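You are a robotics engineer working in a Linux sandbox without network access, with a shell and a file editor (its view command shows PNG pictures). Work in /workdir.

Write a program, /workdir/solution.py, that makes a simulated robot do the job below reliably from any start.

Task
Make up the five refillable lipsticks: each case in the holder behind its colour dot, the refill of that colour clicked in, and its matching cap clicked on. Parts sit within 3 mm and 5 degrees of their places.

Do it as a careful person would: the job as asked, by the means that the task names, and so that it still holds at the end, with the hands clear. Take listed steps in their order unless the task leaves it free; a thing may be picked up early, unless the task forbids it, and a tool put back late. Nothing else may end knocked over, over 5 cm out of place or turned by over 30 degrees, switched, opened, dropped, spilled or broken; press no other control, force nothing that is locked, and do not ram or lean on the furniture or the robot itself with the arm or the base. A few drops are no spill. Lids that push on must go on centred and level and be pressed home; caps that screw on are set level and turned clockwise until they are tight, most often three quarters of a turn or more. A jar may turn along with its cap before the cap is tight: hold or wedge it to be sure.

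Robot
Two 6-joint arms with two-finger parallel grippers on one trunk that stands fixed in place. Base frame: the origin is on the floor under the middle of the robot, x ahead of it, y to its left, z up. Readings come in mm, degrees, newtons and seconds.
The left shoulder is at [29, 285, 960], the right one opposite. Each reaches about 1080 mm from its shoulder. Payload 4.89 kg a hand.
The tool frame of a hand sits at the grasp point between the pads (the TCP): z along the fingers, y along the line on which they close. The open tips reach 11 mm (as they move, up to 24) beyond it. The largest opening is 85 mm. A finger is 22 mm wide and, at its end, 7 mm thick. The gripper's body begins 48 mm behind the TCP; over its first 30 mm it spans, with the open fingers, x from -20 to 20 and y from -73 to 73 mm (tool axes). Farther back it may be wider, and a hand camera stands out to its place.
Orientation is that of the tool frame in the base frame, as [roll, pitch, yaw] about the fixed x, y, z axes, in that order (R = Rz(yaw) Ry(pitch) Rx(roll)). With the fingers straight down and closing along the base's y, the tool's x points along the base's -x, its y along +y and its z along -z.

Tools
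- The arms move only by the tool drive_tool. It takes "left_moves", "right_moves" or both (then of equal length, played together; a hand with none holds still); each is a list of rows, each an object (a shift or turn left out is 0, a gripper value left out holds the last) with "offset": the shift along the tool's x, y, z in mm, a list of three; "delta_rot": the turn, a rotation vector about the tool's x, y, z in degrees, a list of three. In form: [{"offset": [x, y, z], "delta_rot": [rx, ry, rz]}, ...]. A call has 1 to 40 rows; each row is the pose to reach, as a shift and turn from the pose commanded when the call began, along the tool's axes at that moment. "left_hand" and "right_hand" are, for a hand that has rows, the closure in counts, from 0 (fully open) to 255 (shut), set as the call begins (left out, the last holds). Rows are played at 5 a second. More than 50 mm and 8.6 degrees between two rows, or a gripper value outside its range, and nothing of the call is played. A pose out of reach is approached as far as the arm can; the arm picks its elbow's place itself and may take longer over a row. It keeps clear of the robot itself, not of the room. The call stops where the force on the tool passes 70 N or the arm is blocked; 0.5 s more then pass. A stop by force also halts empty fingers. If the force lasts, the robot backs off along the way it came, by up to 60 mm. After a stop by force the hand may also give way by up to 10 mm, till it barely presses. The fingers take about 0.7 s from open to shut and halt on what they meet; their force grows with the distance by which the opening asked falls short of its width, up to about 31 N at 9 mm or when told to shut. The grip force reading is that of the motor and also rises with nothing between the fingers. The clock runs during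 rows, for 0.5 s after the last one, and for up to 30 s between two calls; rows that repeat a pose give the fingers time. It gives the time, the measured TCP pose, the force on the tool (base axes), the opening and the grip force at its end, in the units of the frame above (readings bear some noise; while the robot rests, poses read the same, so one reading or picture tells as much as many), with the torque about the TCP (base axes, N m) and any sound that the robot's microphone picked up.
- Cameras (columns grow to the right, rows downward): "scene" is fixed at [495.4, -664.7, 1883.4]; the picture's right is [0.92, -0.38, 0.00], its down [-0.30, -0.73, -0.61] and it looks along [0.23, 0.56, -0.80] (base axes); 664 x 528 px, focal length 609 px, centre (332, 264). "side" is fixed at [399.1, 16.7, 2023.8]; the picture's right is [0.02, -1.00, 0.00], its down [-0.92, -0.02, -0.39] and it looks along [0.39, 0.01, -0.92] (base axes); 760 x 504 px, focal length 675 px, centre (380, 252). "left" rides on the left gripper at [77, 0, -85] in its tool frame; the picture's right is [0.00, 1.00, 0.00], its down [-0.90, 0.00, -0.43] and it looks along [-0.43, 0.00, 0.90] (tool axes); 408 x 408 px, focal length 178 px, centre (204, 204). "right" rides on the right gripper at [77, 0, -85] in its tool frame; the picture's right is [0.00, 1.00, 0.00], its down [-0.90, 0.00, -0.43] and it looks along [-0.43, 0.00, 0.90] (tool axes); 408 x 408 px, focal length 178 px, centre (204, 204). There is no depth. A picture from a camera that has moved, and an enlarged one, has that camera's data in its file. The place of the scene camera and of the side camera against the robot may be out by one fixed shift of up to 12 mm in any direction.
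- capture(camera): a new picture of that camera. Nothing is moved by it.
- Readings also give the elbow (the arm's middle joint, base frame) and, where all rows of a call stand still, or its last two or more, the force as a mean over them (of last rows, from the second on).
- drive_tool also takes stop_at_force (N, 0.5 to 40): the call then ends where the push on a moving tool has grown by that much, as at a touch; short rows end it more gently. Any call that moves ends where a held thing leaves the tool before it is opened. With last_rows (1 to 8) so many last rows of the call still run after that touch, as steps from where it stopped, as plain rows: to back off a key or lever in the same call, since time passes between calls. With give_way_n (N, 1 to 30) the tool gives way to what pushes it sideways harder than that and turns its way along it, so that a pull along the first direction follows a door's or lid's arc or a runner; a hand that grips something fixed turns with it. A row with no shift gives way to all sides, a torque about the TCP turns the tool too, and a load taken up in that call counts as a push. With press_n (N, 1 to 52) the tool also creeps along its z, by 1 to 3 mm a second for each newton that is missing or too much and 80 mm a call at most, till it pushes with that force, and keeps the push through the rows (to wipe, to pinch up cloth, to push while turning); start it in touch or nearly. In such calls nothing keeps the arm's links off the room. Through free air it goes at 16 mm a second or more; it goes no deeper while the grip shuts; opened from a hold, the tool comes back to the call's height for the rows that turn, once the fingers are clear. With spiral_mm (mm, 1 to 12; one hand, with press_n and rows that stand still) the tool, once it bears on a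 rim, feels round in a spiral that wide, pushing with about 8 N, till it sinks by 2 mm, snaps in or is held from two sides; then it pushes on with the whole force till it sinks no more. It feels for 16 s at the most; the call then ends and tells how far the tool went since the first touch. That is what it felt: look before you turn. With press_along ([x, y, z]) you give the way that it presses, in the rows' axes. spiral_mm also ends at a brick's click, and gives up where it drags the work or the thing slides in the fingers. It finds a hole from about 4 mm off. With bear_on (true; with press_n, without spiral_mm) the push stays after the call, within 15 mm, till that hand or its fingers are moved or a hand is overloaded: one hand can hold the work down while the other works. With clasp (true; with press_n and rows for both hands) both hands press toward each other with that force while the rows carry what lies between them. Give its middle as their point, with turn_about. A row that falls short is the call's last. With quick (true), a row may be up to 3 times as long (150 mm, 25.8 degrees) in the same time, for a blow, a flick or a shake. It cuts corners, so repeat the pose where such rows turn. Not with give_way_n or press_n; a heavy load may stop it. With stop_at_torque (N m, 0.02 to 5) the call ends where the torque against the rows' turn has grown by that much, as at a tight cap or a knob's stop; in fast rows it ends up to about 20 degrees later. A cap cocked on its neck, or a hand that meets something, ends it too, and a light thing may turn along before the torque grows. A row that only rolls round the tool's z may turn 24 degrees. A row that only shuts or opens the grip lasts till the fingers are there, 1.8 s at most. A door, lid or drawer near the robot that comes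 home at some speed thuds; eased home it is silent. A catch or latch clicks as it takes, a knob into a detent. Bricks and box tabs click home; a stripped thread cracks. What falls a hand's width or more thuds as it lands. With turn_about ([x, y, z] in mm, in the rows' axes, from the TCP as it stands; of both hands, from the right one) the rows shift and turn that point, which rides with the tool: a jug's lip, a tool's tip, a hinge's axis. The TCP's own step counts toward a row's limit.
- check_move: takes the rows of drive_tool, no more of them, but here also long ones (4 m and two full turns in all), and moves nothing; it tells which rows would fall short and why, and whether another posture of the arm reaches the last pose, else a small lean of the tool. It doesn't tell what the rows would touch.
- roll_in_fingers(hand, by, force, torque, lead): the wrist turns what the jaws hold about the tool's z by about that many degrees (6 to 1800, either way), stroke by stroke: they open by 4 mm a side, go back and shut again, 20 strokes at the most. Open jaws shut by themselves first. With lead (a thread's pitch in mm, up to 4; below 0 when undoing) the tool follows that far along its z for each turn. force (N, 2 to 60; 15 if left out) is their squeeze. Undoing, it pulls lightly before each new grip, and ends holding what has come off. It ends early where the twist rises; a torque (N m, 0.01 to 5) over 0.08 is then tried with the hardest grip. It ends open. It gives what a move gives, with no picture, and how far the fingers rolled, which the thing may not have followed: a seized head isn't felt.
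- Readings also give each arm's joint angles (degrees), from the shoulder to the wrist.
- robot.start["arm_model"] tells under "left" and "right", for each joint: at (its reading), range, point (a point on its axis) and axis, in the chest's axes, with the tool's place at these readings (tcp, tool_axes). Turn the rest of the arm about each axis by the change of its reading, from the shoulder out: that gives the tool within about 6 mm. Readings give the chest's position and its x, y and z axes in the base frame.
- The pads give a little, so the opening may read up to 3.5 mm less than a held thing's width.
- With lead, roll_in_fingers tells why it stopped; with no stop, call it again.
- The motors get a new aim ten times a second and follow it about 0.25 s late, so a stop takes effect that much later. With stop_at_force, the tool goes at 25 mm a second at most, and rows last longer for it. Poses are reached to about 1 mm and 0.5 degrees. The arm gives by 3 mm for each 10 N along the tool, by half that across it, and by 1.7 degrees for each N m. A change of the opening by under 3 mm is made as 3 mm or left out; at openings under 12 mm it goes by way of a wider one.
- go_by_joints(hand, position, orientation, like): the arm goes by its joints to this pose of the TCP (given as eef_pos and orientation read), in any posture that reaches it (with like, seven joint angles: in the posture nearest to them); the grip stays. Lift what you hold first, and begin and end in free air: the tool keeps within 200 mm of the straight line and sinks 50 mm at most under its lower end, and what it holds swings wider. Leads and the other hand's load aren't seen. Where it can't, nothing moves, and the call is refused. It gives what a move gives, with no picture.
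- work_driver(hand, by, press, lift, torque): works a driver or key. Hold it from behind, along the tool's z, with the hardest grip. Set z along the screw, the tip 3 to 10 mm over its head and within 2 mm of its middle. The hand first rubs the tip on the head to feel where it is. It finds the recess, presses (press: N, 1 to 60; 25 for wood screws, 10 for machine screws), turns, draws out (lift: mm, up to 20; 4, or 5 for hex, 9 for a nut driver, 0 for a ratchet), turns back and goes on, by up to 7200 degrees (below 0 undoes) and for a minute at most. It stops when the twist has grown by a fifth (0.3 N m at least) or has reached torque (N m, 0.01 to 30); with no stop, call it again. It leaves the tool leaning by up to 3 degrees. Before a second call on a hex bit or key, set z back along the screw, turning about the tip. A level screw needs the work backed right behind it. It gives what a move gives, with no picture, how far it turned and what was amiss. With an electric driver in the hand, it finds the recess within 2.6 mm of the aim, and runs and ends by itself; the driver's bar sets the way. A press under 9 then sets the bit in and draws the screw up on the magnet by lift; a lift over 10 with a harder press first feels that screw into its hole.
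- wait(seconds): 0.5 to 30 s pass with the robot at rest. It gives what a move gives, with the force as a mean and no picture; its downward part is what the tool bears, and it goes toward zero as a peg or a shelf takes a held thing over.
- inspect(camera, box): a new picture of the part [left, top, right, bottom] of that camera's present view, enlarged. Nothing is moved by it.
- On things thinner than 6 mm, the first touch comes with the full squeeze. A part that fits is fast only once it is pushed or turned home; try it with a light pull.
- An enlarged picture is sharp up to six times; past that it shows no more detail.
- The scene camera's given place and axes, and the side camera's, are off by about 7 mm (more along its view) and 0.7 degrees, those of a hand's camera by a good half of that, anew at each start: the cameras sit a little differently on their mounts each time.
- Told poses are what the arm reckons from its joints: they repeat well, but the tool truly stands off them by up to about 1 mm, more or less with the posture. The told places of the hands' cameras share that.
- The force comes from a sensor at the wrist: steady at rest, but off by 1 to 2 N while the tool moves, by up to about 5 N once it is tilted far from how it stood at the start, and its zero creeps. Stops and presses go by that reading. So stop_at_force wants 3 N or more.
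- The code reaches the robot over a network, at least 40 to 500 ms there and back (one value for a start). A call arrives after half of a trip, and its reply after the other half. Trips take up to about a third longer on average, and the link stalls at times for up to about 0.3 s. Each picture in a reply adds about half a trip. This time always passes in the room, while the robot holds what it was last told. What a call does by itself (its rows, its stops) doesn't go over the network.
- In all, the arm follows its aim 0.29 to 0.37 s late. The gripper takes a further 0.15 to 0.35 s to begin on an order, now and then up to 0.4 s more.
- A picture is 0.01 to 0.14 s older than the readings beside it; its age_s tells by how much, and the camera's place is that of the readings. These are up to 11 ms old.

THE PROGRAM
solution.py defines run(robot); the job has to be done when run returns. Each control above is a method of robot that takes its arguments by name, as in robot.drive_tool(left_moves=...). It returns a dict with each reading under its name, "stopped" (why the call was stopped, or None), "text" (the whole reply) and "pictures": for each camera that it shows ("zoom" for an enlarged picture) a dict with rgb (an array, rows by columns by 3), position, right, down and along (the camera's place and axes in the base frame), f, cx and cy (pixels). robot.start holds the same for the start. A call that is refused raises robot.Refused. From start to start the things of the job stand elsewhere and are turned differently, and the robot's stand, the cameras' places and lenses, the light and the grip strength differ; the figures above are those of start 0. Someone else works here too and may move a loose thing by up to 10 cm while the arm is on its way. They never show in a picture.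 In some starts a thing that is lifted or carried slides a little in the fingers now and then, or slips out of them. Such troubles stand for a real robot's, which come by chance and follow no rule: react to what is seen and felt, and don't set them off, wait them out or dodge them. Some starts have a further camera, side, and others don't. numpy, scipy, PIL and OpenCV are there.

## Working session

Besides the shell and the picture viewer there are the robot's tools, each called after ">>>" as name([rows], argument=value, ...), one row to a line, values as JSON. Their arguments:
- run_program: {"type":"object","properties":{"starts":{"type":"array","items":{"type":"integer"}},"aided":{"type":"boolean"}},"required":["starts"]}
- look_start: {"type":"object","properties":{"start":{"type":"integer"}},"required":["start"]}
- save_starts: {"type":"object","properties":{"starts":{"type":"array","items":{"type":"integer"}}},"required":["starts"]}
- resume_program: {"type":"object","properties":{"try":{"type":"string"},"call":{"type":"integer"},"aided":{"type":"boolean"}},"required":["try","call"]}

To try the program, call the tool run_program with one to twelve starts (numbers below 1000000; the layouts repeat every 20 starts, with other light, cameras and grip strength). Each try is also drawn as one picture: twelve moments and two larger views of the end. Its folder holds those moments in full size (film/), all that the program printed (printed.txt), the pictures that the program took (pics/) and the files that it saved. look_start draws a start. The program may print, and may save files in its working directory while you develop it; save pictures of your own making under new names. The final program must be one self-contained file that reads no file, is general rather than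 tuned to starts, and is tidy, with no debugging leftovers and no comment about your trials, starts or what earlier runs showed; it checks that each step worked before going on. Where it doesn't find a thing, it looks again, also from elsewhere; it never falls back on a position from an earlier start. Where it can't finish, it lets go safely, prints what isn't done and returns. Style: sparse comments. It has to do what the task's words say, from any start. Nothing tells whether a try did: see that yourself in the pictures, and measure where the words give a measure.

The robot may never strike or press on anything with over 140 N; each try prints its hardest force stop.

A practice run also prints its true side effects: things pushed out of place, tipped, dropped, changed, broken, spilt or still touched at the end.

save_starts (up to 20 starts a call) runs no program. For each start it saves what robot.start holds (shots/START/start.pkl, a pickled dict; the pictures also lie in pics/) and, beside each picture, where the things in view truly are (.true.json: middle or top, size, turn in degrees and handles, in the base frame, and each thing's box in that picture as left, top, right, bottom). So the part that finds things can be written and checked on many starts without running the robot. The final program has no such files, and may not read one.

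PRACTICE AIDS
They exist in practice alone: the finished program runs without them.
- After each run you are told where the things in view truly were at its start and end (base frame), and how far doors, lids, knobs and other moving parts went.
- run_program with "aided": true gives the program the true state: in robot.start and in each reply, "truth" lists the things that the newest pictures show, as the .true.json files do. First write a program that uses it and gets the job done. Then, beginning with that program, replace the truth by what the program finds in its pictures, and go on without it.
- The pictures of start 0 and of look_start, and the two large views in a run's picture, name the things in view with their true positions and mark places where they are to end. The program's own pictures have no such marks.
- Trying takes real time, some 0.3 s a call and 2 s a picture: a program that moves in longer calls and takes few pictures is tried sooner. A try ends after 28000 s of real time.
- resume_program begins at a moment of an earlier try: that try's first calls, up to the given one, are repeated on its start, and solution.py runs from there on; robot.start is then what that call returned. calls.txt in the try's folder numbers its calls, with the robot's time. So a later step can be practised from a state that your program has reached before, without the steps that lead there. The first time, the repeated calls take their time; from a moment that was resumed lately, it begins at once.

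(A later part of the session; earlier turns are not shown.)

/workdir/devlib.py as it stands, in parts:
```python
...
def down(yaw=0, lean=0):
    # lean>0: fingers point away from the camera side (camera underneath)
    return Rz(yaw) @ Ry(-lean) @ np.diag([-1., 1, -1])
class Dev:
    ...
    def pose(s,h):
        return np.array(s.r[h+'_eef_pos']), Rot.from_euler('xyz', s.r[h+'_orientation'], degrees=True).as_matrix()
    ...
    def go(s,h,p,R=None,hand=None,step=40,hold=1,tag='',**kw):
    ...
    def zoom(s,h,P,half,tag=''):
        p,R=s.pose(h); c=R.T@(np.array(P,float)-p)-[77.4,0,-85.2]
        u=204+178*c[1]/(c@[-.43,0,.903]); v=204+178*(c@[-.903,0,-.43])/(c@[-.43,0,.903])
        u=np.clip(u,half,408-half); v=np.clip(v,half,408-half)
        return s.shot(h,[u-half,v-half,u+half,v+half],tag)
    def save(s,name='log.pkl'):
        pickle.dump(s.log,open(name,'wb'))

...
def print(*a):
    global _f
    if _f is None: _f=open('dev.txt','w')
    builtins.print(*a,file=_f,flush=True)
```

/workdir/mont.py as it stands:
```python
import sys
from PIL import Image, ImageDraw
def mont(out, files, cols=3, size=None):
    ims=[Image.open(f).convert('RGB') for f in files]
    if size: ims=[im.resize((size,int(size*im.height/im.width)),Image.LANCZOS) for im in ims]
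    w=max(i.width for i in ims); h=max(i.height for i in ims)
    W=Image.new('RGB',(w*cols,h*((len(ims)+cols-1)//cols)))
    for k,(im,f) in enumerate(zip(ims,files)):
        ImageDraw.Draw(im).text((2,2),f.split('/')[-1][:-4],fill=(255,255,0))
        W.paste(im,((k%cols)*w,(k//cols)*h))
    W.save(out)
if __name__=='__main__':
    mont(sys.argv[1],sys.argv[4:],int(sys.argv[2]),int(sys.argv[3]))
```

```bash
cd /workdir; grep -v -E '^(left_|right_|chest|t:)' runs/005_start1/dev.txt | cut -c1-330; P=runs/005_start1/pics; python3 mont.py v/b.png 5 320 $P/*zoom.png
```

```text
 t 2.3 left [716.9, 307.0, 869.9] [180.0, 0.0, 168.0] F [-0.4, 0.3, -0.1] M [-0.06, -0.06, -0.01] gap 38.8 0.2 stop None {}
 t 4.1 left [718.1, 307.6, 813.8] [180.0, 0.0, 168.0] F [-0.2, -0.1, 0.5] M [0.02, -0.02, 0.01] gap 38.8 0.1 stop None {}
  fine t 5.6 left [718.7, 306.7, 813.7] [180.0, 0.0, 168.0] F [0.0, -0.5, 0.2] M [0.07, 0.0, 0.0] gap 38.8 0.2 stop None {}
  fine t 7.0 left [717.1, 307.1, 814.9] [180.0, 0.0, 168.0] F [0.0, -0.4, 0.3] M [0.05, 0.0, -0.01] gap 38.8 0.1 stop None {}
grip 255 t 9.6 left [717.1, 307.1, 815.0] [180.0, 0.0, 168.0] F [0.0, -0.2, 0.4] M [0.06, -0.02, 0.0] gap 22.8 36.4 stop None {}
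 t 11.8 left [718.5, 306.4, 879.6] [180.0, -0.1, 168.0] F [0.0, -0.2, -0.6] M [0.03, -0.02, 0.0] gap 22.8 36.8 stop None {}
 t 14.1 left [762.8, 132.5, 880.3] [-180.0, 0.1, 179.9] F [-0.3, 0.2, -0.1] M [-0.02, -0.04, 0.01] gap 22.8 37.0 stop None {}
 t 15.7 left [762.5, 132.6, 845.0] [-180.0, 0.1, -179.5] F [0.1, 0.2, 0.6] M [-0.03, 0.02, -0.01] gap 22.8 36.9 stop None {}
  fine t 17.2 left [763.1, 131.7, 845.1] [180.0, 0.1, -180.0] F [0.0, 0.1, -0.2] M [0.0, 0.0, 0.02] gap 22.8 36.2 stop None {}
  fine t 18.6 left [762.7, 132.6, 845.2] [180.0, 0.1, -180.0] F [-0.2, -0.1, -0.1] M [0.03, -0.03, 0.02] gap 22.8 37.2 stop None {}
insert t 21.2 left [762.5, 132.5, 827.0] [-180.0, 0.1, -179.6] F [0.2, -0.5, 1.9] M [0.05, 0.0, 0.0] gap 22.8 36.9 stop stopped in row 1 (left hand): the force on the tool changed by as much as was asked; the commanded pose now lies on the row's line, as far along as the tool got {'stopped in row 1 (left hand)': "the force on th
left joints allow a turn about the tool's z of: [180.0, -160.0]
stopped in row 1 (left hand): the force on the tool changed by as much as was asked; the commanded pose now lies on the row's line, as far along as the tool got
press {} t 23.2 left [762.9, 132.2, 826.9] [179.9, 0.1, -179.6] F [-2.2, 0.6, 10.0] M [0.05, 0.09, -0.02] gap 22.8 37.1 stop None {}
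grip 150 t 26.6 left [762.9, 132.2, 827.0] [-180.0, 0.0, -179.6] F [0.0, -0.3, 0.3] M [0.03, -0.02, 0.0] gap 35.3 0.0 stop None {}
 t 28.3 left [762.8, 132.3, 895.4] [-180.0, 0.1, -179.6] F [0.2, -0.5, -0.5] M [0.05, 0.03, 0.0] gap 35.3 0.0 stop None {}
 t 31.4 left [700.4, 329.5, 920.3] [180.0, -0.5, 179.9] F [0.2, -0.3, -0.4] M [0.03, 0.0, 0.02] gap 35.3 0.0 stop None {}
 t 33.9 right [734.8, -272.5, 899.9] [-179.9, -0.3, -180.0] F [-1.1, 0.0, -0.7] M [-0.03, -0.15, -0.02] gap 31.5 0.2 stop None {}
 t 35.7 right [734.4, -274.3, 829.4] [179.8, 0.2, 180.0] F [-0.8, 0.2, 0.0] M [-0.03, -0.09, -0.01] gap 31.5 0.0 stop None {}
  fine t 37.1 right [734.4, -274.2, 828.6] [179.8, 0.2, 180.0] F [-0.6, -0.2, -0.4] M [0.02, -0.08, -0.01] gap 31.5 0.2 stop None {}
  fine t 38.6 right [734.1, -273.7, 829.1] [-179.9, -0.2, 180.0] F [0.3, 0.6, -0.2] M [-0.09, 0.06, -0.02] gap 31.9 0.1 stop None {}
grip 255 t 41.2 right [734.1, -273.9, 829.1] [-179.7, -0.1, 180.0] F [0.4, 0.8, 0.0] M [-0.11, 0.05, -0.01] gap 16.0 37.0 stop None {}
 t 43.6 right [733.9, -274.1, 920.1] [-179.7, -0.1, 180.0] F [-0.7, 0.3, -1.5] M [-0.05, -0.09, -0.04] gap 16.0 36.3 stop None {}
 t 48.1 right [761.0, 130.9, 919.3] [179.9, 0.0, -180.0] F [0.1, -0.2, -0.6] M [0.01, 0.02, -0.01] gap 16.0 36.9 stop None {}
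 t 49.7 right [760.9, 130.7, 880.9] [179.9, 0.0, -180.0] F [-0.3, 0.1, 0.0] M [0.0, -0.04, 0.0] gap 16.0 37.3 stop None {}
  fine t 51.1 right [760.9, 130.7, 879.6] [179.9, 0.0, -180.0] F [-0.2, -0.1, -0.2] M [0.02, -0.03, 0.0] gap 16.0 36.7 stop None {}
  fine t 52.6 right [761.8, 131.2, 879.6] [-179.7, -0.1, 180.0] F [-0.7, -0.4, 0.1] M [0.05, -0.1, 0.0] gap 16.0 36.7 stop None {}
insert t 55.5 right [761.6, 130.9, 854.2] [-179.7, 0.0, 180.0] F [-1.2, 0.3, 0.9] M [-0.03, -0.18, -0.01] gap 16.0 36.1 stop stopped in row 2 (right hand): the force on the tool changed by as much as was asked; the commanded pose now lies on the row's line, as far along as the tool got {'stopped in row 2 (right hand)': "the forc
right joints allow a turn about the tool's z of: [140.0, -200.0]
stopped in row 2 (right hand): the force on the tool changed by as much as was asked; the commanded pose now lies on the row's line, as far along as the tool got
press {} t 58.1 right [761.7, 130.9, 853.9] [-179.7, 0.0, 180.0] F [-1.7, -0.3, 5.3] M [-0.02, -0.15, -0.02] gap 16.0 36.7 stop None {}
press {} t 60.2 right [761.9, 131.1, 853.7] [-179.8, 0.1, -180.0] F [-2.2, -0.4, 10.0] M [-0.06, -0.13, 0.0] gap 16.0 36.8 stop None {}
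press {} t 62.2 right [761.8, 131.3, 852.5] [-179.9, 0.3, 180.0] F [-0.9, 0.1, 13.6] M [-0.08, -0.05, 0.0] gap 16.0 37.2 stop None {'heard': 'snap'}
press {} t 64.3 right [761.7, 131.7, 852.3] [-179.9, 0.4, -180.0] F [-0.8, 0.1, 18.7] M [-0.09, -0.02, 0.0] gap 16.0 36.5 stop None {}
press {} t 66.4 right [761.8, 132.0, 850.0] [-180.0, 0.5, -180.0] F [-1.3, -0.6, 22.3] M [-0.08, 0.01, 0.0] gap 16.0 36.3 stop None {}
right joints allow a turn about the tool's z of: [140.0, -200.0]
grip 160 t 70.2 right [761.8, 132.0, 850.4] [-180.0, 0.5, -180.0] F [-0.4, 0.4, -0.3] M [-0.08, -0.04, -0.01] gap 31.5 0.0 stop None {}
 t 71.9 right [760.9, 130.2, 906.0] [-179.7, 0.1, 180.0] F [-1.0, 0.0, -0.5] M [-0.03, -0.12, -0.02] gap 31.5 0.1 stop None {}
 t 75.4 right [699.8, -200.1, 919.3] [179.9, 0.2, 180.0] F [-0.1, 0.4, -0.2] M [-0.05, 0.0, -0.03] gap 31.5 0.0 stop None {}
 t 77.6 left [796.7, 199.4, 900.2] [-179.8, -0.1, -170.1] F [-0.4, 0.4, -0.2] M [-0.08, -0.09, -0.01] gap 38.4 0.0 stop None {}
 t 79.5 left [797.9, 199.8, 821.0] [179.7, 0.3, -170.1] F [-0.1, -0.2, 0.1] M [0.0, -0.03, 0.01] gap 38.4 0.1 stop None {}
  fine t 81.0 left [798.3, 198.7, 821.0] [179.8, -0.2, -169.6] F [0.0, 0.0, 0.3] M [-0.01, -0.03, -0.01] gap 38.4 0.0 stop None {}
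  fine t 82.4 left [798.4, 198.9, 821.0] [-179.7, 0.0, -170.1] F [-0.2, -0.3, 0.2] M [0.04, -0.04, 0.0] gap 38.4 0.0 stop None {}
grip 255 t 85.1 left [798.4, 198.9, 821.0] [-179.7, 0.0, -170.1] F [-0.1, -0.1, 0.1] M [0.02, -0.02, -0.02] gap 22.8 37.0 stop None {}
 t 87.5 left [797.5, 198.8, 940.1] [-179.7, -0.1, -170.1] F [-0.1, -0.2, -0.7] M [0.02, -0.02, -0.02] gap 22.8 36.5 stop None {}
 t 89.7 left [762.5, 132.5, 939.7] [-179.8, 0.1, -179.9] F [0.0, 0.2, -0.6] M [-0.03, 0.0, -0.01] gap 22.8 36.6 stop None {}
 t 91.3 left [763.2, 132.6, 912.4] [179.8, -0.2, -179.9] F [0.2, 0.0, 0.3] M [-0.01, 0.02, 0.0] gap 22.8 37.2 stop None {}
  fine t 92.7 left [763.4, 131.9, 911.7] [-179.8, 0.1, -179.9] F [0.1, -0.2, 0.2] M [0.01, 0.01, 0.0] gap 22.8 36.6 stop None {}
  fine t 94.2 left [762.6, 132.6, 911.6] [179.8, -0.2, -179.9] F [0.1, -0.1, 0.2] M [0.0, -0.01, -0.01] gap 22.8 36.3 stop None {}
insert t 97.1 left [762.8, 132.4, 888.2] [179.8, 0.0, -179.9] F [0.0, -0.3, -0.6] M [0.04, -0.03, -0.02] gap 22.8 36.9 stop stopped in row 2 (left hand): the force on the tool changed by as much as was asked; the commanded pose now lies on the row's line, as far along as the tool got {'stopped in row 2 (left hand)': "the force o
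left joints allow a turn about the tool's z of: [180.0, -160.0]
stopped in row 2 (left hand): the force on the tool changed by as much as was asked; the commanded pose now lies on the row's line, as far along as the tool got
press {} t 99.7 left [762.8, 131.9, 878.5] [179.8, 0.1, -179.9] F [0.1, -0.2, 0.1] M [0.01, -0.01, 0.0] gap 22.8 37.0 stop None {}
press {} t 101.8 left [763.3, 132.0, 866.6] [179.8, 0.1, -179.9] F [-1.8, 0.3, 12.8] M [0.09, 0.1, 0.0] gap 22.8 37.0 stop None {'heard': 'snap'}
press {} t 103.8 left [763.1, 132.1, 866.6] [179.9, 0.4, -179.9] F [0.2, -0.4, 14.1] M [0.05, 0.04, 0.0] gap 22.8 36.7 stop None {}
press {} t 105.9 left [763.4, 131.9, 866.5] [179.9, 0.4, -179.9] F [-1.0, -0.3, 20.1] M [0.07, 0.05, 0.0] gap 22.8 36.5 stop None {}
press {} t 108.0 left [763.4, 131.9, 866.4] [179.9, 0.4, -179.9] F [-1.4, 0.1, 23.9] M [0.08, 0.12, -0.02] gap 22.8 36.9 stop None {}
grip 140 t 111.8 left [763.4, 132.0, 866.8] [179.9, 0.4, -179.9] F [-0.2, -0.3, 0.3] M [0.03, -0.05, 0.01] gap 38.4 0.2 stop None {}
 t 113.4 left [762.2, 132.4, 917.7] [179.9, 0.4, -179.9] F [0.3, -0.2, -0.9] M [0.02, 0.02, -0.01] gap 38.4 0.0 stop None {}
 t 115.5 left [712.8, 132.0, 900.0] [-179.9, 30.0, -179.8] F [1.0, -1.1, 0.3] M [0.12, 0.16, 0.05] gap 38.4 0.1 stop None {}
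```

View /workdir/v/b.png

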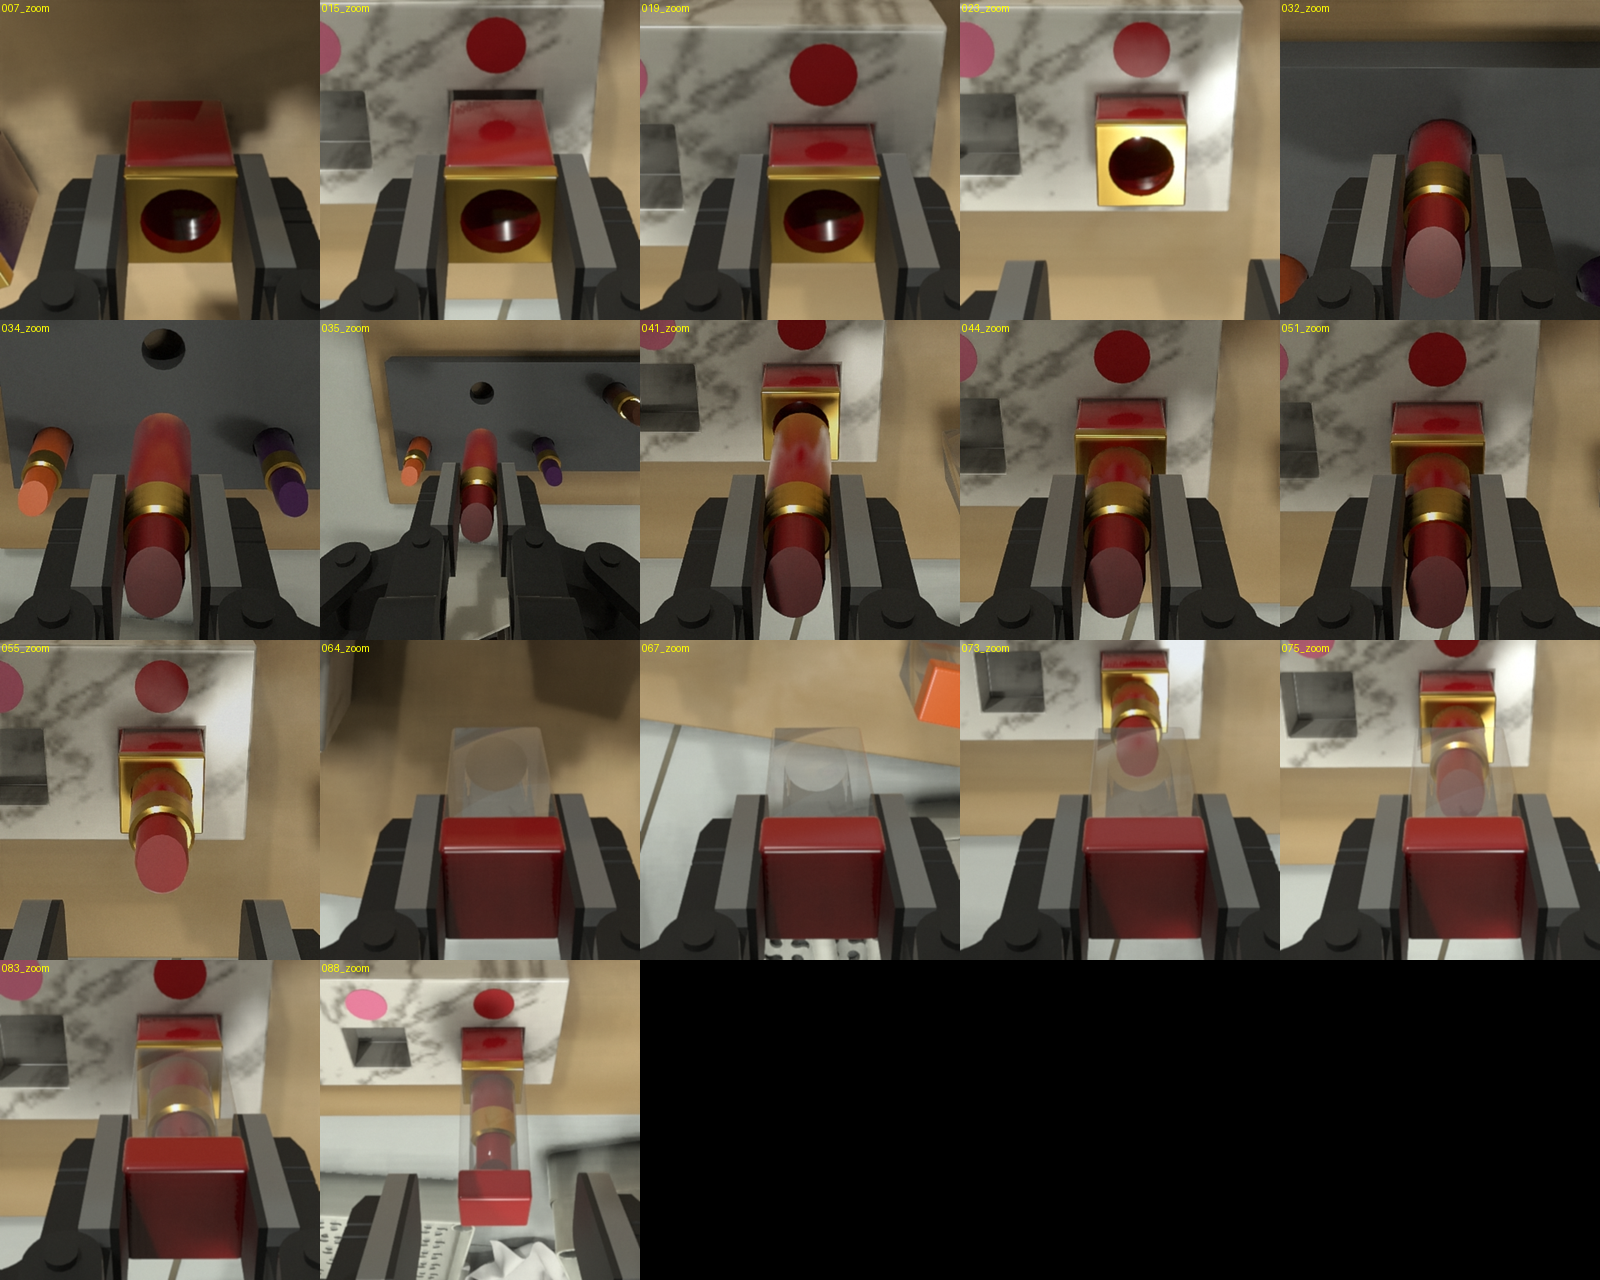

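```bash
cd /workdir
sed -n '5,16p;26,36p;48,58p' runs/005_start1/calls.txt | tr '\n' ';'
cat > solution.py <<'E'
import sys; sys.path.insert(0,'/workdir')
from devlib import *
def run(robot):
    D=Dev(robot)
    h='left' if robot.start['left_finger_gap']<25 else 'right'
    p,R=D.pose(h)
    kind='refill' if h=='right' else ('case' if p[2]<870 else 'cap')
    pk={'left':np.array([762.9,132.2]),'right':np.array([761.5,131.2])}[h]
    top,deep={'case':(846,835),'refill':(880,868),'cap':(915,880)}[kind]
    def say(tag): 
        p,R=D.pose(h); print(kind,tag,np.round(p-[*pk,0],1),D.r[h+'_contact_force'],'STOP' if D.r['stopped'] else '',D.r.get('heard',''),[k+':'+str(v) for k,v in D.r.items() if 'spiral' in k or 'felt' in k])
    D.say=lambda *a:None
    for off in ((.8,0),(1.3,0),(0,1.3),(2,0),(0,-2),(-3,0)):
        D.go(h,[*(pk+off),top+10],down(0)); D.go(h,[*(pk+off),top],down(0)); say('hover %s'%(off,))
        D.go(h,[*(pk+off),deep],down(0),stop_at_force=4); say('   touch')
        if D.r['stopped']:
            D.r=robot.drive_tool(**{h+'_moves':[{}]*3},press_n=5); say('   press')
            if D.pose(h)[0][2]>deep+3 and kind!='cap':
                D.r=robot.drive_tool(**{h+'_moves':[{}]*3},press_n=8,spiral_mm=3); say('   spiral'); print([l for l in D.r['text'].split('\n') if not l.startswith(('left_','right_','chest','t:'))])
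        D.go(h,[*D.pose(h)[0][:2],top+10]); D.zoom(h,D.pose(h)[0]-[0,0,35],50)
    if kind=='case':
        import random
        for i in range(14):
            d=np.array([random.choice([-1,0,1])*random.choice([.3,1,5]) for _ in range(3)])
            if i>9: d=np.array([0,0,5.])
            p0,R0=D.pose(h); q0=np.array(D.r[h+'_joint angles'])
            D.r=robot.drive_tool(**{h+'_moves':[{'offset':list(R0.T@d)}]*2})
            print('cmd',d,'got',np.round(D.pose(h)[0]-p0,1),np.round(np.array(D.r[h+'_joint angles'])-q0,1))
    D.save()
E
```

```text
5 9.6 s drive_tool;6 9.9 s inspect;7 11.8 s drive_tool;8 14.1 s drive_tool;9 15.7 s drive_tool;10 17.2 s drive_tool;11 18.6 s drive_tool;12 19.0 s inspect;13 21.2 s drive_tool;14 23.2 s drive_tool;15 23.6 s inspect;16 26.6 s drive_tool;26 43.6 s drive_tool;27 43.9 s inspect;28 44.5 s inspect;29 48.1 s drive_tool;30 49.7 s drive_tool;31 51.1 s drive_tool;32 52.6 s drive_tool;33 53.0 s inspect;34 55.5 s drive_tool;35 55.9 s inspect;36 58.1 s drive_tool;48 81.0 s drive_tool;49 82.4 s drive_tool;50 85.1 s drive_tool;51 85.5 s inspect;52 87.5 s drive_tool;53 87.8 s inspect;54 89.7 s drive_tool;55 91.3 s drive_tool;56 92.7 s drive_tool;57 94.2 s drive_tool;58 94.5 s inspect;
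```

>>> resume_program(try="005_start1", call=11)

```text
start 1: the program ran to its end; ended at 107 s after 53 calls; force stops 0; side effects: lip case red is still touched; picture: runs/006_start1/film.png
truly, at the start (base frame, mm): red lipstick case middle [717.0, 307.0, 786.0], turned -102.0 degrees; pink lipstick case middle [717.0, 199.0, 786.0], turned -95.0 degrees; orange lipstick case middle [717.0, 415.0, 786.0], turned -88.0 degrees; purple lipstick case middle [717.0, 253.0, 786.0], turned -81.0 degrees; brown lipstick case middle [717.0, 361.0, 786.0], turned -74.0 degrees; red lipstick refill middle [735.0, -273.0, 801.0], turned -90.0 degrees; pink lipstick refill middle [779.0, -129.0, 801.0], turned -90.0 degrees; orange lipstick refill middle [779.0, -321.0, 801.0], turned -90.0 degrees; purple lipstick refill middle [779.0, -225.0, 801.0], turned -90.0 degrees; brown lipstick refill middle [735.0, -177.0, 801.0], turned -90.0 degrees; red lipstick cap middle [797.0, 199.0, 794.0], turned -80.0 degrees; pink lipstick cap middle [797.0, 361.0, 794.0], turned -86.0 degrees; orange lipstick cap middle [797.0, 253.0, 794.0], turned -92.0 degrees; purple lipstick cap middle [797.0, 415.0, 794.0], turned -98.0 degrees; brown lipstick cap middle [797.0, 307.0, 794.0], turned -104.0 degrees; eye pencil middle [919.0, -318.0, 835.0], turned -89.0 degrees
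truly, at the end (base frame, mm): red lipstick case middle [759.0, 137.0, 827.0], turned -90.0 degrees; pink lipstick case middle [717.0, 199.0, 786.0], turned -95.0 degrees; orange lipstick case middle [717.0, 415.0, 786.0], turned -88.0 degrees; purple lipstick case middle [717.0, 253.0, 786.0], turned -81.0 degrees; brown lipstick case middle [717.0, 361.0, 786.0], turned -74.0 degrees; red lipstick refill middle [735.0, -273.0, 801.0], turned -90.0 degrees; pink lipstick refill middle [779.0, -129.0, 801.0], turned -90.0 degrees; orange lipstick refill middle [779.0, -321.0, 801.0], turned -90.0 degrees; purple lipstick refill middle [779.0, -225.0, 801.0], turned -90.0 degrees; brown lipstick refill middle [735.0, -177.0, 801.0], turned -90.0 degrees; red lipstick cap middle [797.0, 199.0, 794.0], turned -80.0 degrees; pink lipstick cap middle [797.0, 361.0, 794.0], turned -86.0 degrees; orange lipstick cap middle [797.0, 253.0, 794.0], turned -92.0 degrees; purple lipstick cap middle [797.0, 415.0, 794.0], turned -98.0 degrees; brown lipstick cap middle [797.0, 307.0, 794.0], turned -104.0 degrees; lipstick holder middle [757.0, 40.0, 782.0], turned -90.0 degrees
```

>>> resume_program(try="005_start1", call=32)

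```text
start 1: the program ran to its end; ended at 113 s after 33 calls; force stops 0; side effects: lip refill red is still touched; picture: runs/007_start1/film.png
truly, at the start (base frame, mm): red lipstick case middle [717.0, 307.0, 786.0], turned -102.0 degrees; pink lipstick case middle [717.0, 199.0, 786.0], turned -95.0 degrees; orange lipstick case middle [717.0, 415.0, 786.0], turned -88.0 degrees; purple lipstick case middle [717.0, 253.0, 786.0], turned -81.0 degrees; brown lipstick case middle [717.0, 361.0, 786.0], turned -74.0 degrees; red lipstick refill middle [735.0, -273.0, 801.0], turned -90.0 degrees; pink lipstick refill middle [779.0, -129.0, 801.0], turned -90.0 degrees; orange lipstick refill middle [779.0, -321.0, 801.0], turned -90.0 degrees; purple lipstick refill middle [779.0, -225.0, 801.0], turned -90.0 degrees; brown lipstick refill middle [735.0, -177.0, 801.0], turned -90.0 degrees; red lipstick cap middle [797.0, 199.0, 794.0], turned -80.0 degrees; pink lipstick cap middle [797.0, 361.0, 794.0], turned -86.0 degrees; orange lipstick cap middle [797.0, 253.0, 794.0], turned -92.0 degrees; purple lipstick cap middle [797.0, 415.0, 794.0], turned -98.0 degrees; brown lipstick cap middle [797.0, 307.0, 794.0], turned -104.0 degrees; eye pencil middle [919.0, -318.0, 835.0], turned -89.0 degrees
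truly, at the end (base frame, mm): red lipstick case middle [762.0, 132.0, 798.0], turned -89.0 degrees; pink lipstick case middle [717.0, 199.0, 786.0], turned -95.0 degrees; orange lipstick case middle [717.0, 415.0, 786.0], turned -88.0 degrees; purple lipstick case middle [717.0, 253.0, 786.0], turned -81.0 degrees; brown lipstick case middle [717.0, 361.0, 786.0], turned -74.0 degrees; red lipstick refill middle [760.0, 133.0, 860.0], turned -81.0 degrees; pink lipstick refill middle [779.0, -129.0, 801.0], turned -90.0 degrees; orange lipstick refill middle [779.0, -321.0, 801.0], turned -90.0 degrees; purple lipstick refill middle [779.0, -225.0, 801.0], turned -90.0 degrees; brown lipstick refill middle [735.0, -177.0, 801.0], turned -90.0 degrees; red lipstick cap middle [797.0, 199.0, 794.0], turned -80.0 degrees; pink lipstick cap middle [797.0, 361.0, 794.0], turned -86.0 degrees; orange lipstick cap middle [797.0, 253.0, 794.0], turned -92.0 degrees; purple lipstick cap middle [797.0, 415.0, 794.0], turned -98.0 degrees; brown lipstick cap middle [797.0, 307.0, 794.0], turned -104.0 degrees; lipstick holder middle [756.0, 40.0, 782.0], turned -90.0 degrees
```

>>> resume_program(try="005_start1", call=57)

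```text
start 1: the program ran to its end; ended at 146 s after 34 calls; force stops 0; side effects: lip cap red is still touched; picture: runs/008_start1/film.png
truly, at the start (base frame, mm): red lipstick case middle [717.0, 307.0, 786.0], turned -102.0 degrees; pink lipstick case middle [717.0, 199.0, 786.0], turned -95.0 degrees; orange lipstick case middle [717.0, 415.0, 786.0], turned -88.0 degrees; purple lipstick case middle [717.0, 253.0, 786.0], turned -81.0 degrees; brown lipstick case middle [717.0, 361.0, 786.0], turned -74.0 degrees; red lipstick refill middle [735.0, -273.0, 801.0], turned -90.0 degrees; pink lipstick refill middle [779.0, -129.0, 801.0], turned -90.0 degrees; orange lipstick refill middle [779.0, -321.0, 801.0], turned -90.0 degrees; purple lipstick refill middle [779.0, -225.0, 801.0], turned -90.0 degrees; brown lipstick refill middle [735.0, -177.0, 801.0], turned -90.0 degrees; red lipstick cap middle [797.0, 199.0, 794.0], turned -80.0 degrees; pink lipstick cap middle [797.0, 361.0, 794.0], turned -86.0 degrees; orange lipstick cap middle [797.0, 253.0, 794.0], turned -92.0 degrees; purple lipstick cap middle [797.0, 415.0, 794.0], turned -98.0 degrees; brown lipstick cap middle [797.0, 307.0, 794.0], turned -104.0 degrees; eye pencil middle [919.0, -318.0, 835.0], turned -89.0 degrees
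truly, at the end (base frame, mm): red lipstick case middle [762.0, 132.0, 798.0], turned -90.0 degrees; pink lipstick case middle [717.0, 199.0, 786.0], turned -95.0 degrees; orange lipstick case middle [717.0, 415.0, 786.0], turned -88.0 degrees; purple lipstick case middle [717.0, 253.0, 786.0], turned -81.0 degrees; brown lipstick case middle [717.0, 361.0, 786.0], turned -74.0 degrees; red lipstick refill middle [762.0, 132.0, 826.0], turned -90.0 degrees; pink lipstick refill middle [779.0, -129.0, 801.0], turned -90.0 degrees; orange lipstick refill middle [779.0, -321.0, 801.0], turned -90.0 degrees; purple lipstick refill middle [779.0, -225.0, 801.0], turned -90.0 degrees; brown lipstick refill middle [735.0, -177.0, 801.0], turned -90.0 degrees; red lipstick cap middle [759.0, 132.0, 895.0], turned -90.0 degrees; pink lipstick cap middle [797.0, 361.0, 794.0], turned -86.0 degrees; orange lipstick cap middle [797.0, 253.0, 794.0], turned -92.0 degrees; purple lipstick cap middle [797.0, 415.0, 794.0], turned -98.0 degrees; brown lipstick cap middle [797.0, 307.0, 794.0], turned -104.0 degrees; lipstick holder middle [756.0, 40.0, 782.0], turned -90.0 degrees
```

```bash
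cd /workdir; ls runs; cat runs/00[678]*/dev.txt | cut -c1-420
```

```text
002_start0
003_start0
004_start0
004_start1
004_start8
005_start1
006_start1
007_start1
008_start1
case hover (0.8, 0) [ 6.000e-01 -2.000e-01  8.465e+02] [0.0, 0.0, 0.4]   []
case    touch [ 0.00e+00 -1.00e-01  8.41e+02] [-0.9, 0.0, 1.5] STOP  []
case    press [-2.000e-01 -2.000e-01  8.374e+02] [-0.8, -0.1, 0.5]   []
case hover (1.3, 0) [  1.7   1.  846.5] [-0.4, -0.2, 0.4]   []
case    touch [ 7.000e-01 -6.000e-01  8.416e+02] [-1.2, -0.1, 0.9] STOP  []
case    press [ 7.000e-01 -5.000e-01  8.415e+02] [-2.2, 0.5, 5.7]   []
case    spiral [4.000e-01 4.000e-01 8.271e+02] [0.3, -0.4, 1.4] STOP  []
["left joints allow a turn about the tool's z of: [180.0, -160.0]", 'the left tool went since the first touch: [-0.4, 0.7, -14.2]', 'stopped in row 3 (left hand): it sank and bears again, or is held from two sides; the commanded pose is now the measured one']
case hover (0, 1.3) [3.000e-01 1.200e+00 8.462e+02] [-0.2, -0.1, 0.0]   []
case    touch [  0.    1.1 834.7] [0.1, -0.4, 0.4]   []
case hover (2, 0) [  1.8   0.  846.4] [0.3, -0.2, 0.2]   []
case    touch [ 1.600e+00 -3.000e-01  8.417e+02] [-0.9, -0.3, 1.2] STOP  []
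case    press [ 1.400e+00 -4.000e-01  8.414e+02] [-2.2, -0.1, 5.3]   []
case    spiral [9.00e-01 7.00e-01 8.27e+02] [-0.1, -0.5, 0.9] STOP  []
["left joints allow a turn about the tool's z of: [180.0, -160.0]", 'the left tool went since the first touch: [-0.6, 0.9, -14.3]', 'stopped in row 3 (left hand): it sank and bears again, or is held from two sides; the commanded pose is now the measured one']
case hover (0, -2) [ 5.000e-01 -1.900e+00  8.464e+02] [0.0, -0.2, 0.2]   []
case    touch [ 6.000e-01 -1.800e+00  8.419e+02] [0.1, -0.1, 1.5] STOP  []
case    press [ 6.000e-01 -1.800e+00  8.418e+02] [-0.4, 0.3, 4.6]   []
case    spiral [-5.000e-01  0.000e+00  8.273e+02] [0.3, -0.6, 1.0] STOP  []
["left joints allow a turn about the tool's z of: [180.0, -160.0]", 'the left tool went since the first touch: [-1.1, 1.8, -14.7]', 'stopped in row 3 (left hand): it sank and bears again, or is held from two sides; the commanded pose is now the measured one']
case hover (-3, 0) [-2.700e+00 -2.000e-01  8.456e+02] [0.1, -0.1, 0.2]   []
case    touch [-2.700e+00 -2.000e-01  8.419e+02] [-0.3, 0.0, 1.2] STOP  []
case    press [-2.600e+00 -3.000e-01  8.418e+02] [-0.9, 0.4, 5.9]   []
case    spiral [-2.000e-01  7.000e-01  8.272e+02] [0.2, -0.5, 1.4] STOP  []
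["left joints allow a turn about the tool's z of: [180.0, -160.0]", 'the left tool went since the first touch: [2.4, 0.9, -14.7]', 'stopped in row 3 (left hand): it sank and bears again, or is held from two sides; the commanded pose is now the measured one']
cmd [-5.  0.  1.] got [-5.1  0.2  1.4] [ 0.1 -0.7  0.   1.   0.4  0.   0.1]
cmd [ 0.3  5.  -5. ] got [ 0.2  4.7 -4.9] [-0.4  0.1  0.   0.6  0.6  0.  -0.4]
cmd [-0.3  1.  -5. ] got [-0.4  0.9 -5.2] [ 0.   0.2  0.   0.4  0.7  0.  -0.1]
cmd [ 0.  -1.  -0.3] got [ 0.4 -1.   0. ] [ 0.   0.1  0.  -0.2 -0.1  0.   0.1]
cmd [0. 0. 0.] got [0.  0.  0.1] [0. 0. 0. 0. 0. 0. 0.]
cmd [-1 -1  0] got [-0.9 -0.2  0.1] [ 0.1 -0.1  0.   0.2  0.1  0.   0. ]
cmd [0.3 1.  0. ] got [0. 0. 0.] [0. 0. 0. 0. 0. 0. 0.]
cmd [-5.  -0.3 -5. ] got [-4.7  0.  -4.4] [ 0.  -0.3  0.   1.3  1.1  0.   0.1]
cmd [ 1.   0.  -0.3] got [0.5 0.3 0. ] [ 0.   0.2  0.  -0.3 -0.4 -0.1  0. ]
cmd [ 5  0 -5] got [ 3.8 -0.2  0. ] [-0.1  0.7  0.  -1.4 -1.1  0.  -0.1]
cmd [0. 0. 5.] got [ 0.9  0.1 -0.2] [ 0.  -0.1  0.   0.2  0.3  0.1  0. ]
cmd [0. 0. 5.] got [0.8 0.4 3.9] [ 0.  -0.3  0.   0.   0.   0.   0. ]
cmd [0. 0. 5.] got [ 0.  -0.1  5.1] [ 0.  -0.3  0.  -0.3 -0.5  0.   0. ]
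cmd [0. 0. 5.] got [0.1 0.  5. ] [ 0.  -0.3  0.  -0.2 -0.6  0.   0. ]
refill hover (0.8, 0) [1.000e+00 1.000e-01 8.796e+02] [-0.8, -0.1, -0.2]   []
refill    touch [9.00e-01 4.00e-01 8.68e+02] [-0.9, -0.2, -0.5]   []
refill hover (1.3, 0) [ 1.300e+00 -6.000e-01  8.797e+02] [-0.4, 0.2, -0.2]   []
refill    touch [9.000e-01 3.000e-01 8.678e+02] [-0.7, -0.7, -0.3]   []
refill hover (0, 1.3) [7.000e-01 1.200e+00 8.804e+02] [-0.5, 0.0, -0.7]   []
refill    touch [-6.000e-01  6.000e-01  8.677e+02] [-0.7, -0.7, -0.1]   []
refill hover (2, 0) [ 2.200e+00 -2.000e-01  8.802e+02] [-0.7, 0.2, -0.2]   []
refill    touch [ 2.30e+00 -1.00e-01  8.74e+02] [-0.9, -0.4, 0.5] STOP  []
refill    press [ 2.100e+00 -1.000e-01  8.697e+02] [-0.8, -0.5, 0.1]   []
refill hover (0, -2) [-4.000e-01 -1.900e+00  8.801e+02] [-0.9, 0.1, -0.3]   []
refill    touch [-2.000e-01 -2.000e+00  8.675e+02] [-0.3, 0.2, -0.4]   []
refill hover (-3, 0) [-3.400e+00  3.000e-01  8.798e+02] [-1.4, -0.9, -1.0]   []
refill    touch [-3.200e+00  4.000e-01  8.746e+02] [-0.4, -0.2, 0.8] STOP  []
refill    press [-3.100e+00  5.000e-01  8.744e+02] [-1.1, -0.8, 6.5]   []
refill    spiral [ -2.2   1.5 871.6] [-1.1, -0.7, 6.8]   []
["right joints allow a turn about the tool's z of: [140.0, -200.0]", 'the right tool went since the first touch: [1.0, 1.0, -2.9]']
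cap hover (0.8, 0) [1.100e+00 5.000e-01 9.152e+02] [-0.3, 0.0, 0.3]   []
cap    touch [ 1.200e+00 -5.000e-01  8.798e+02] [-0.1, -0.2, 0.0]   []
cap hover (1.3, 0) [ 1.100e+00 -5.000e-01  9.148e+02] [-0.5, -0.4, 0.0]   []
cap    touch [ 1.200e+00 -4.000e-01  8.801e+02] [0.2, 0.0, 0.1]   []
cap hover (0, 1.3) [-6.000e-01  1.600e+00  9.148e+02] [0.1, -0.1, 0.3]   []
cap    touch [  0.    0.9 888.8] [0.0, -0.4, 1.5] STOP  []
cap    press [3.000e-01 7.000e-01 8.843e+02] [-0.1, -0.4, 0.2]   []
cap hover (2, 0) [2.200e+00 2.000e-01 9.149e+02] [0.0, -0.4, 0.3]   []
cap    touch [1.700e+00 1.000e-01 8.886e+02] [-0.3, 0.0, 1.0] STOP  []
cap    press [1.700e+00 1.000e-01 8.858e+02] [-0.2, -0.6, -0.2]   []
cap hover (0, -2) [  0.   -2.5 915.2] [-0.1, -0.5, 0.2]   []
cap    touch [-3.000e-01 -1.700e+00  8.892e+02] [-0.2, 0.1, 0.4] STOP  []
cap    press [ 6.000e-01 -1.600e+00  8.888e+02] [-0.2, 2.0, 5.7]   []
cap hover (-3, 0) [-3.300e+00  3.000e-01  9.156e+02] [0.0, -0.5, -0.1]   []
cap    touch [-2.500e+00 -4.000e-01  8.898e+02] [-0.1, -0.4, 0.3] STOP  []
cap    press [ -2.   0. 889.] [1.5, -0.5, 6.7]   []
```

```bash
cd /workdir
cat > /tmp/col.py <<'E'
import pickle,json,glob,numpy as np,cv2
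np.set_printoptions(precision=2,suppress=True,linewidth=170)
def truth(s):
    th={}
    for f in glob.glob(f'/workdir/shots/{s}/pics/*.true.json'):
        for t in json.load(open(f))['things']: th[t['name']]=t
    return th
def samp(p,P):
    c=(P-p['position'])@np.array([p['right'],p['down'],p['along']]).T
    u=(p['cx']+p['f']*c[:,0]/c[:,2]).astype(int); v=(p['cy']+p['f']*c[:,1]/c[:,2]).astype(int)
    ok=(u>=0)&(v>=0)&(u<p['rgb'].shape[1])&(v<p['rgb'].shape[0]); x=p['rgb'][v[ok],u[ok]].astype(float)
    x=x[x.max(1)>45]
    return np.median(x,0) if len(x)>5 else np.full(3,np.nan)
rows=[]
for s in range(20):
    d=pickle.load(open(f'/workdir/shots/{s}/start.pkl','rb')); c=np.array(truth(s)['red lipstick refill']['centre'])+[22,313,-32]
    ys=np.linspace(-380,380,80)
    for n,p in d['pictures'].items():
        b=samp(p,np.array([c+[-72,y,0] for y in ys])); t=samp(p,np.array([c+[-150,y,-9] for y in ys]))
        x=p['rgb'].reshape(-1,3).astype(float); x=x[(x.min(1)>50)&(x.max(1)<250)]
        g=np.median(x/x[:,1:2],0)
        rows.append(np.r_[s,b[1],t[1],(t/t[1])[[0,2]],g[[0,2]],(b/b[1]/g)[[0,2]],(b/b[1]/(t/t[1]))[[0,2]]])
rows=np.array(rows); print('s boardG tableG table_rb gray_rb board/gray board/table')
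print(rows[:12]); print(np.nanpercentile(rows,[0,5,50,95,100],axis=0))
E
python3 /tmp/col.py; python3 - <<'E'
import pickle,numpy as np
for s in (0,1,8):
    L=pickle.load(open(f'/workdir/runs/004_start{s}/log.pkl','rb'))
    for h in('left','right'):
        out=[]
        for l in L:
            if l['hand']==h and l['tag']=='holder':
                x=l['pic']['rgb'].reshape(-1,3).astype(float); x=x[(x[:,0]>1.3*x[:,2])&(x[:,1]>.65*x[:,0])&(x[:,0]>70)&(x[:,0]<250)]
                m=np.median(x/x[:,1:2],0); out.append('%d %.2f %.2f'%(np.median(x[:,1]),m[0],m[2]))
        print(s,h,' | '.join(out[:7]))
E
```

```text
s boardG tableG table_rb gray_rb board/gray board/table
[[  0.   135.   184.     1.05   0.9    1.08   0.86   1.16   0.78   1.19   0.75]
 [  0.   142.   182.5    1.02   0.92   1.05   0.87   1.16   0.8    1.2    0.76]
 [  0.   132.   183.5    1.     0.91   1.03   0.89   1.16   0.78   1.19   0.76]
 [  0.   132.5  171.5    1.     0.92   1.02   0.9    1.14   0.77   1.16   0.76]
 [  1.    83.5  131.     1.     0.92   1.03   0.88   1.21   0.79   1.25   0.76]
 [  1.    96.   139.     0.99   0.91   0.99   0.9    1.22   0.75   1.23   0.74]
 [  1.   119.5  171.     0.97   0.95   0.98   0.93   1.22   0.75   1.23   0.74]
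 [  1.   112.   156.5    1.     0.93   1.02   0.91   1.19   0.77   1.21   0.75]
 [  2.   136.   201.     0.94   0.98   0.96   0.95   1.18   0.81   1.2    0.78]
 [  2.   171.   219.     0.93   0.99   0.93   0.98   1.18   0.78   1.18   0.78]
 [  2.   152.   208.5    1.02   0.94   1.03   0.93   1.19   0.76   1.2    0.76]
 [  2.   136.   179.5    0.97   0.95   0.98   0.94   1.19   0.77   1.2    0.76]]
[[  0.    83.5  131.     0.77   0.89   0.87   0.86   1.04   0.74   1.12   0.72]
 [  0.95 107.72 145.43   0.9    0.91   0.93   0.88   1.15   0.75   1.16   0.73]
 [  9.5  136.   187.25   0.98   0.97   0.99   0.95   1.18   0.78   1.2    0.77]
 [ 18.05 181.5  236.05   1.03   1.02   1.05   1.02   1.22   0.81   1.25   0.8 ]
 [ 19.   212.5  254.     1.1    1.07   1.11   1.04   1.22   0.92   1.38   0.88]]
0 left 115 1.20 0.69 | 122 1.18 0.71 | 134 1.19 0.71 | 117 1.20 0.69 | 121 1.19 0.70 | 114 1.19 0.69 | 117 1.20 0.69
0 right 115 1.22 0.69 | 129 1.22 0.69 | 127 1.21 0.70 | 136 1.20 0.70 | 141 1.22 0.69 | 136 1.21 0.69 | 134 1.21 0.70
1 left 87 1.18 0.70 | 102 1.18 0.71 | 108 1.17 0.72 | 121 1.17 0.72 | 93 1.18 0.71 | 99 1.17 0.73 | 111 1.17 0.72
1 right 87 1.20 0.69 | 94 1.19 0.69 | 96 1.19 0.69 | 94 1.19 0.70 | 90 1.20 0.69 | 85 1.20 0.69 | 98 1.19 0.70
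8 left 146 1.31 0.75 | 107 1.33 0.73 | 157 1.30 0.77 | 171 1.30 0.76 | 156 1.31 0.74 | 165 1.31 0.76 | 154 1.31 0.75
8 right 137 1.17 0.78 | 147 1.17 0.77 | 137 1.17 0.78 | 144 1.17 0.79 | 154 1.18 0.77 | 145 1.18 0.77 | 147 1.17 0.78
```

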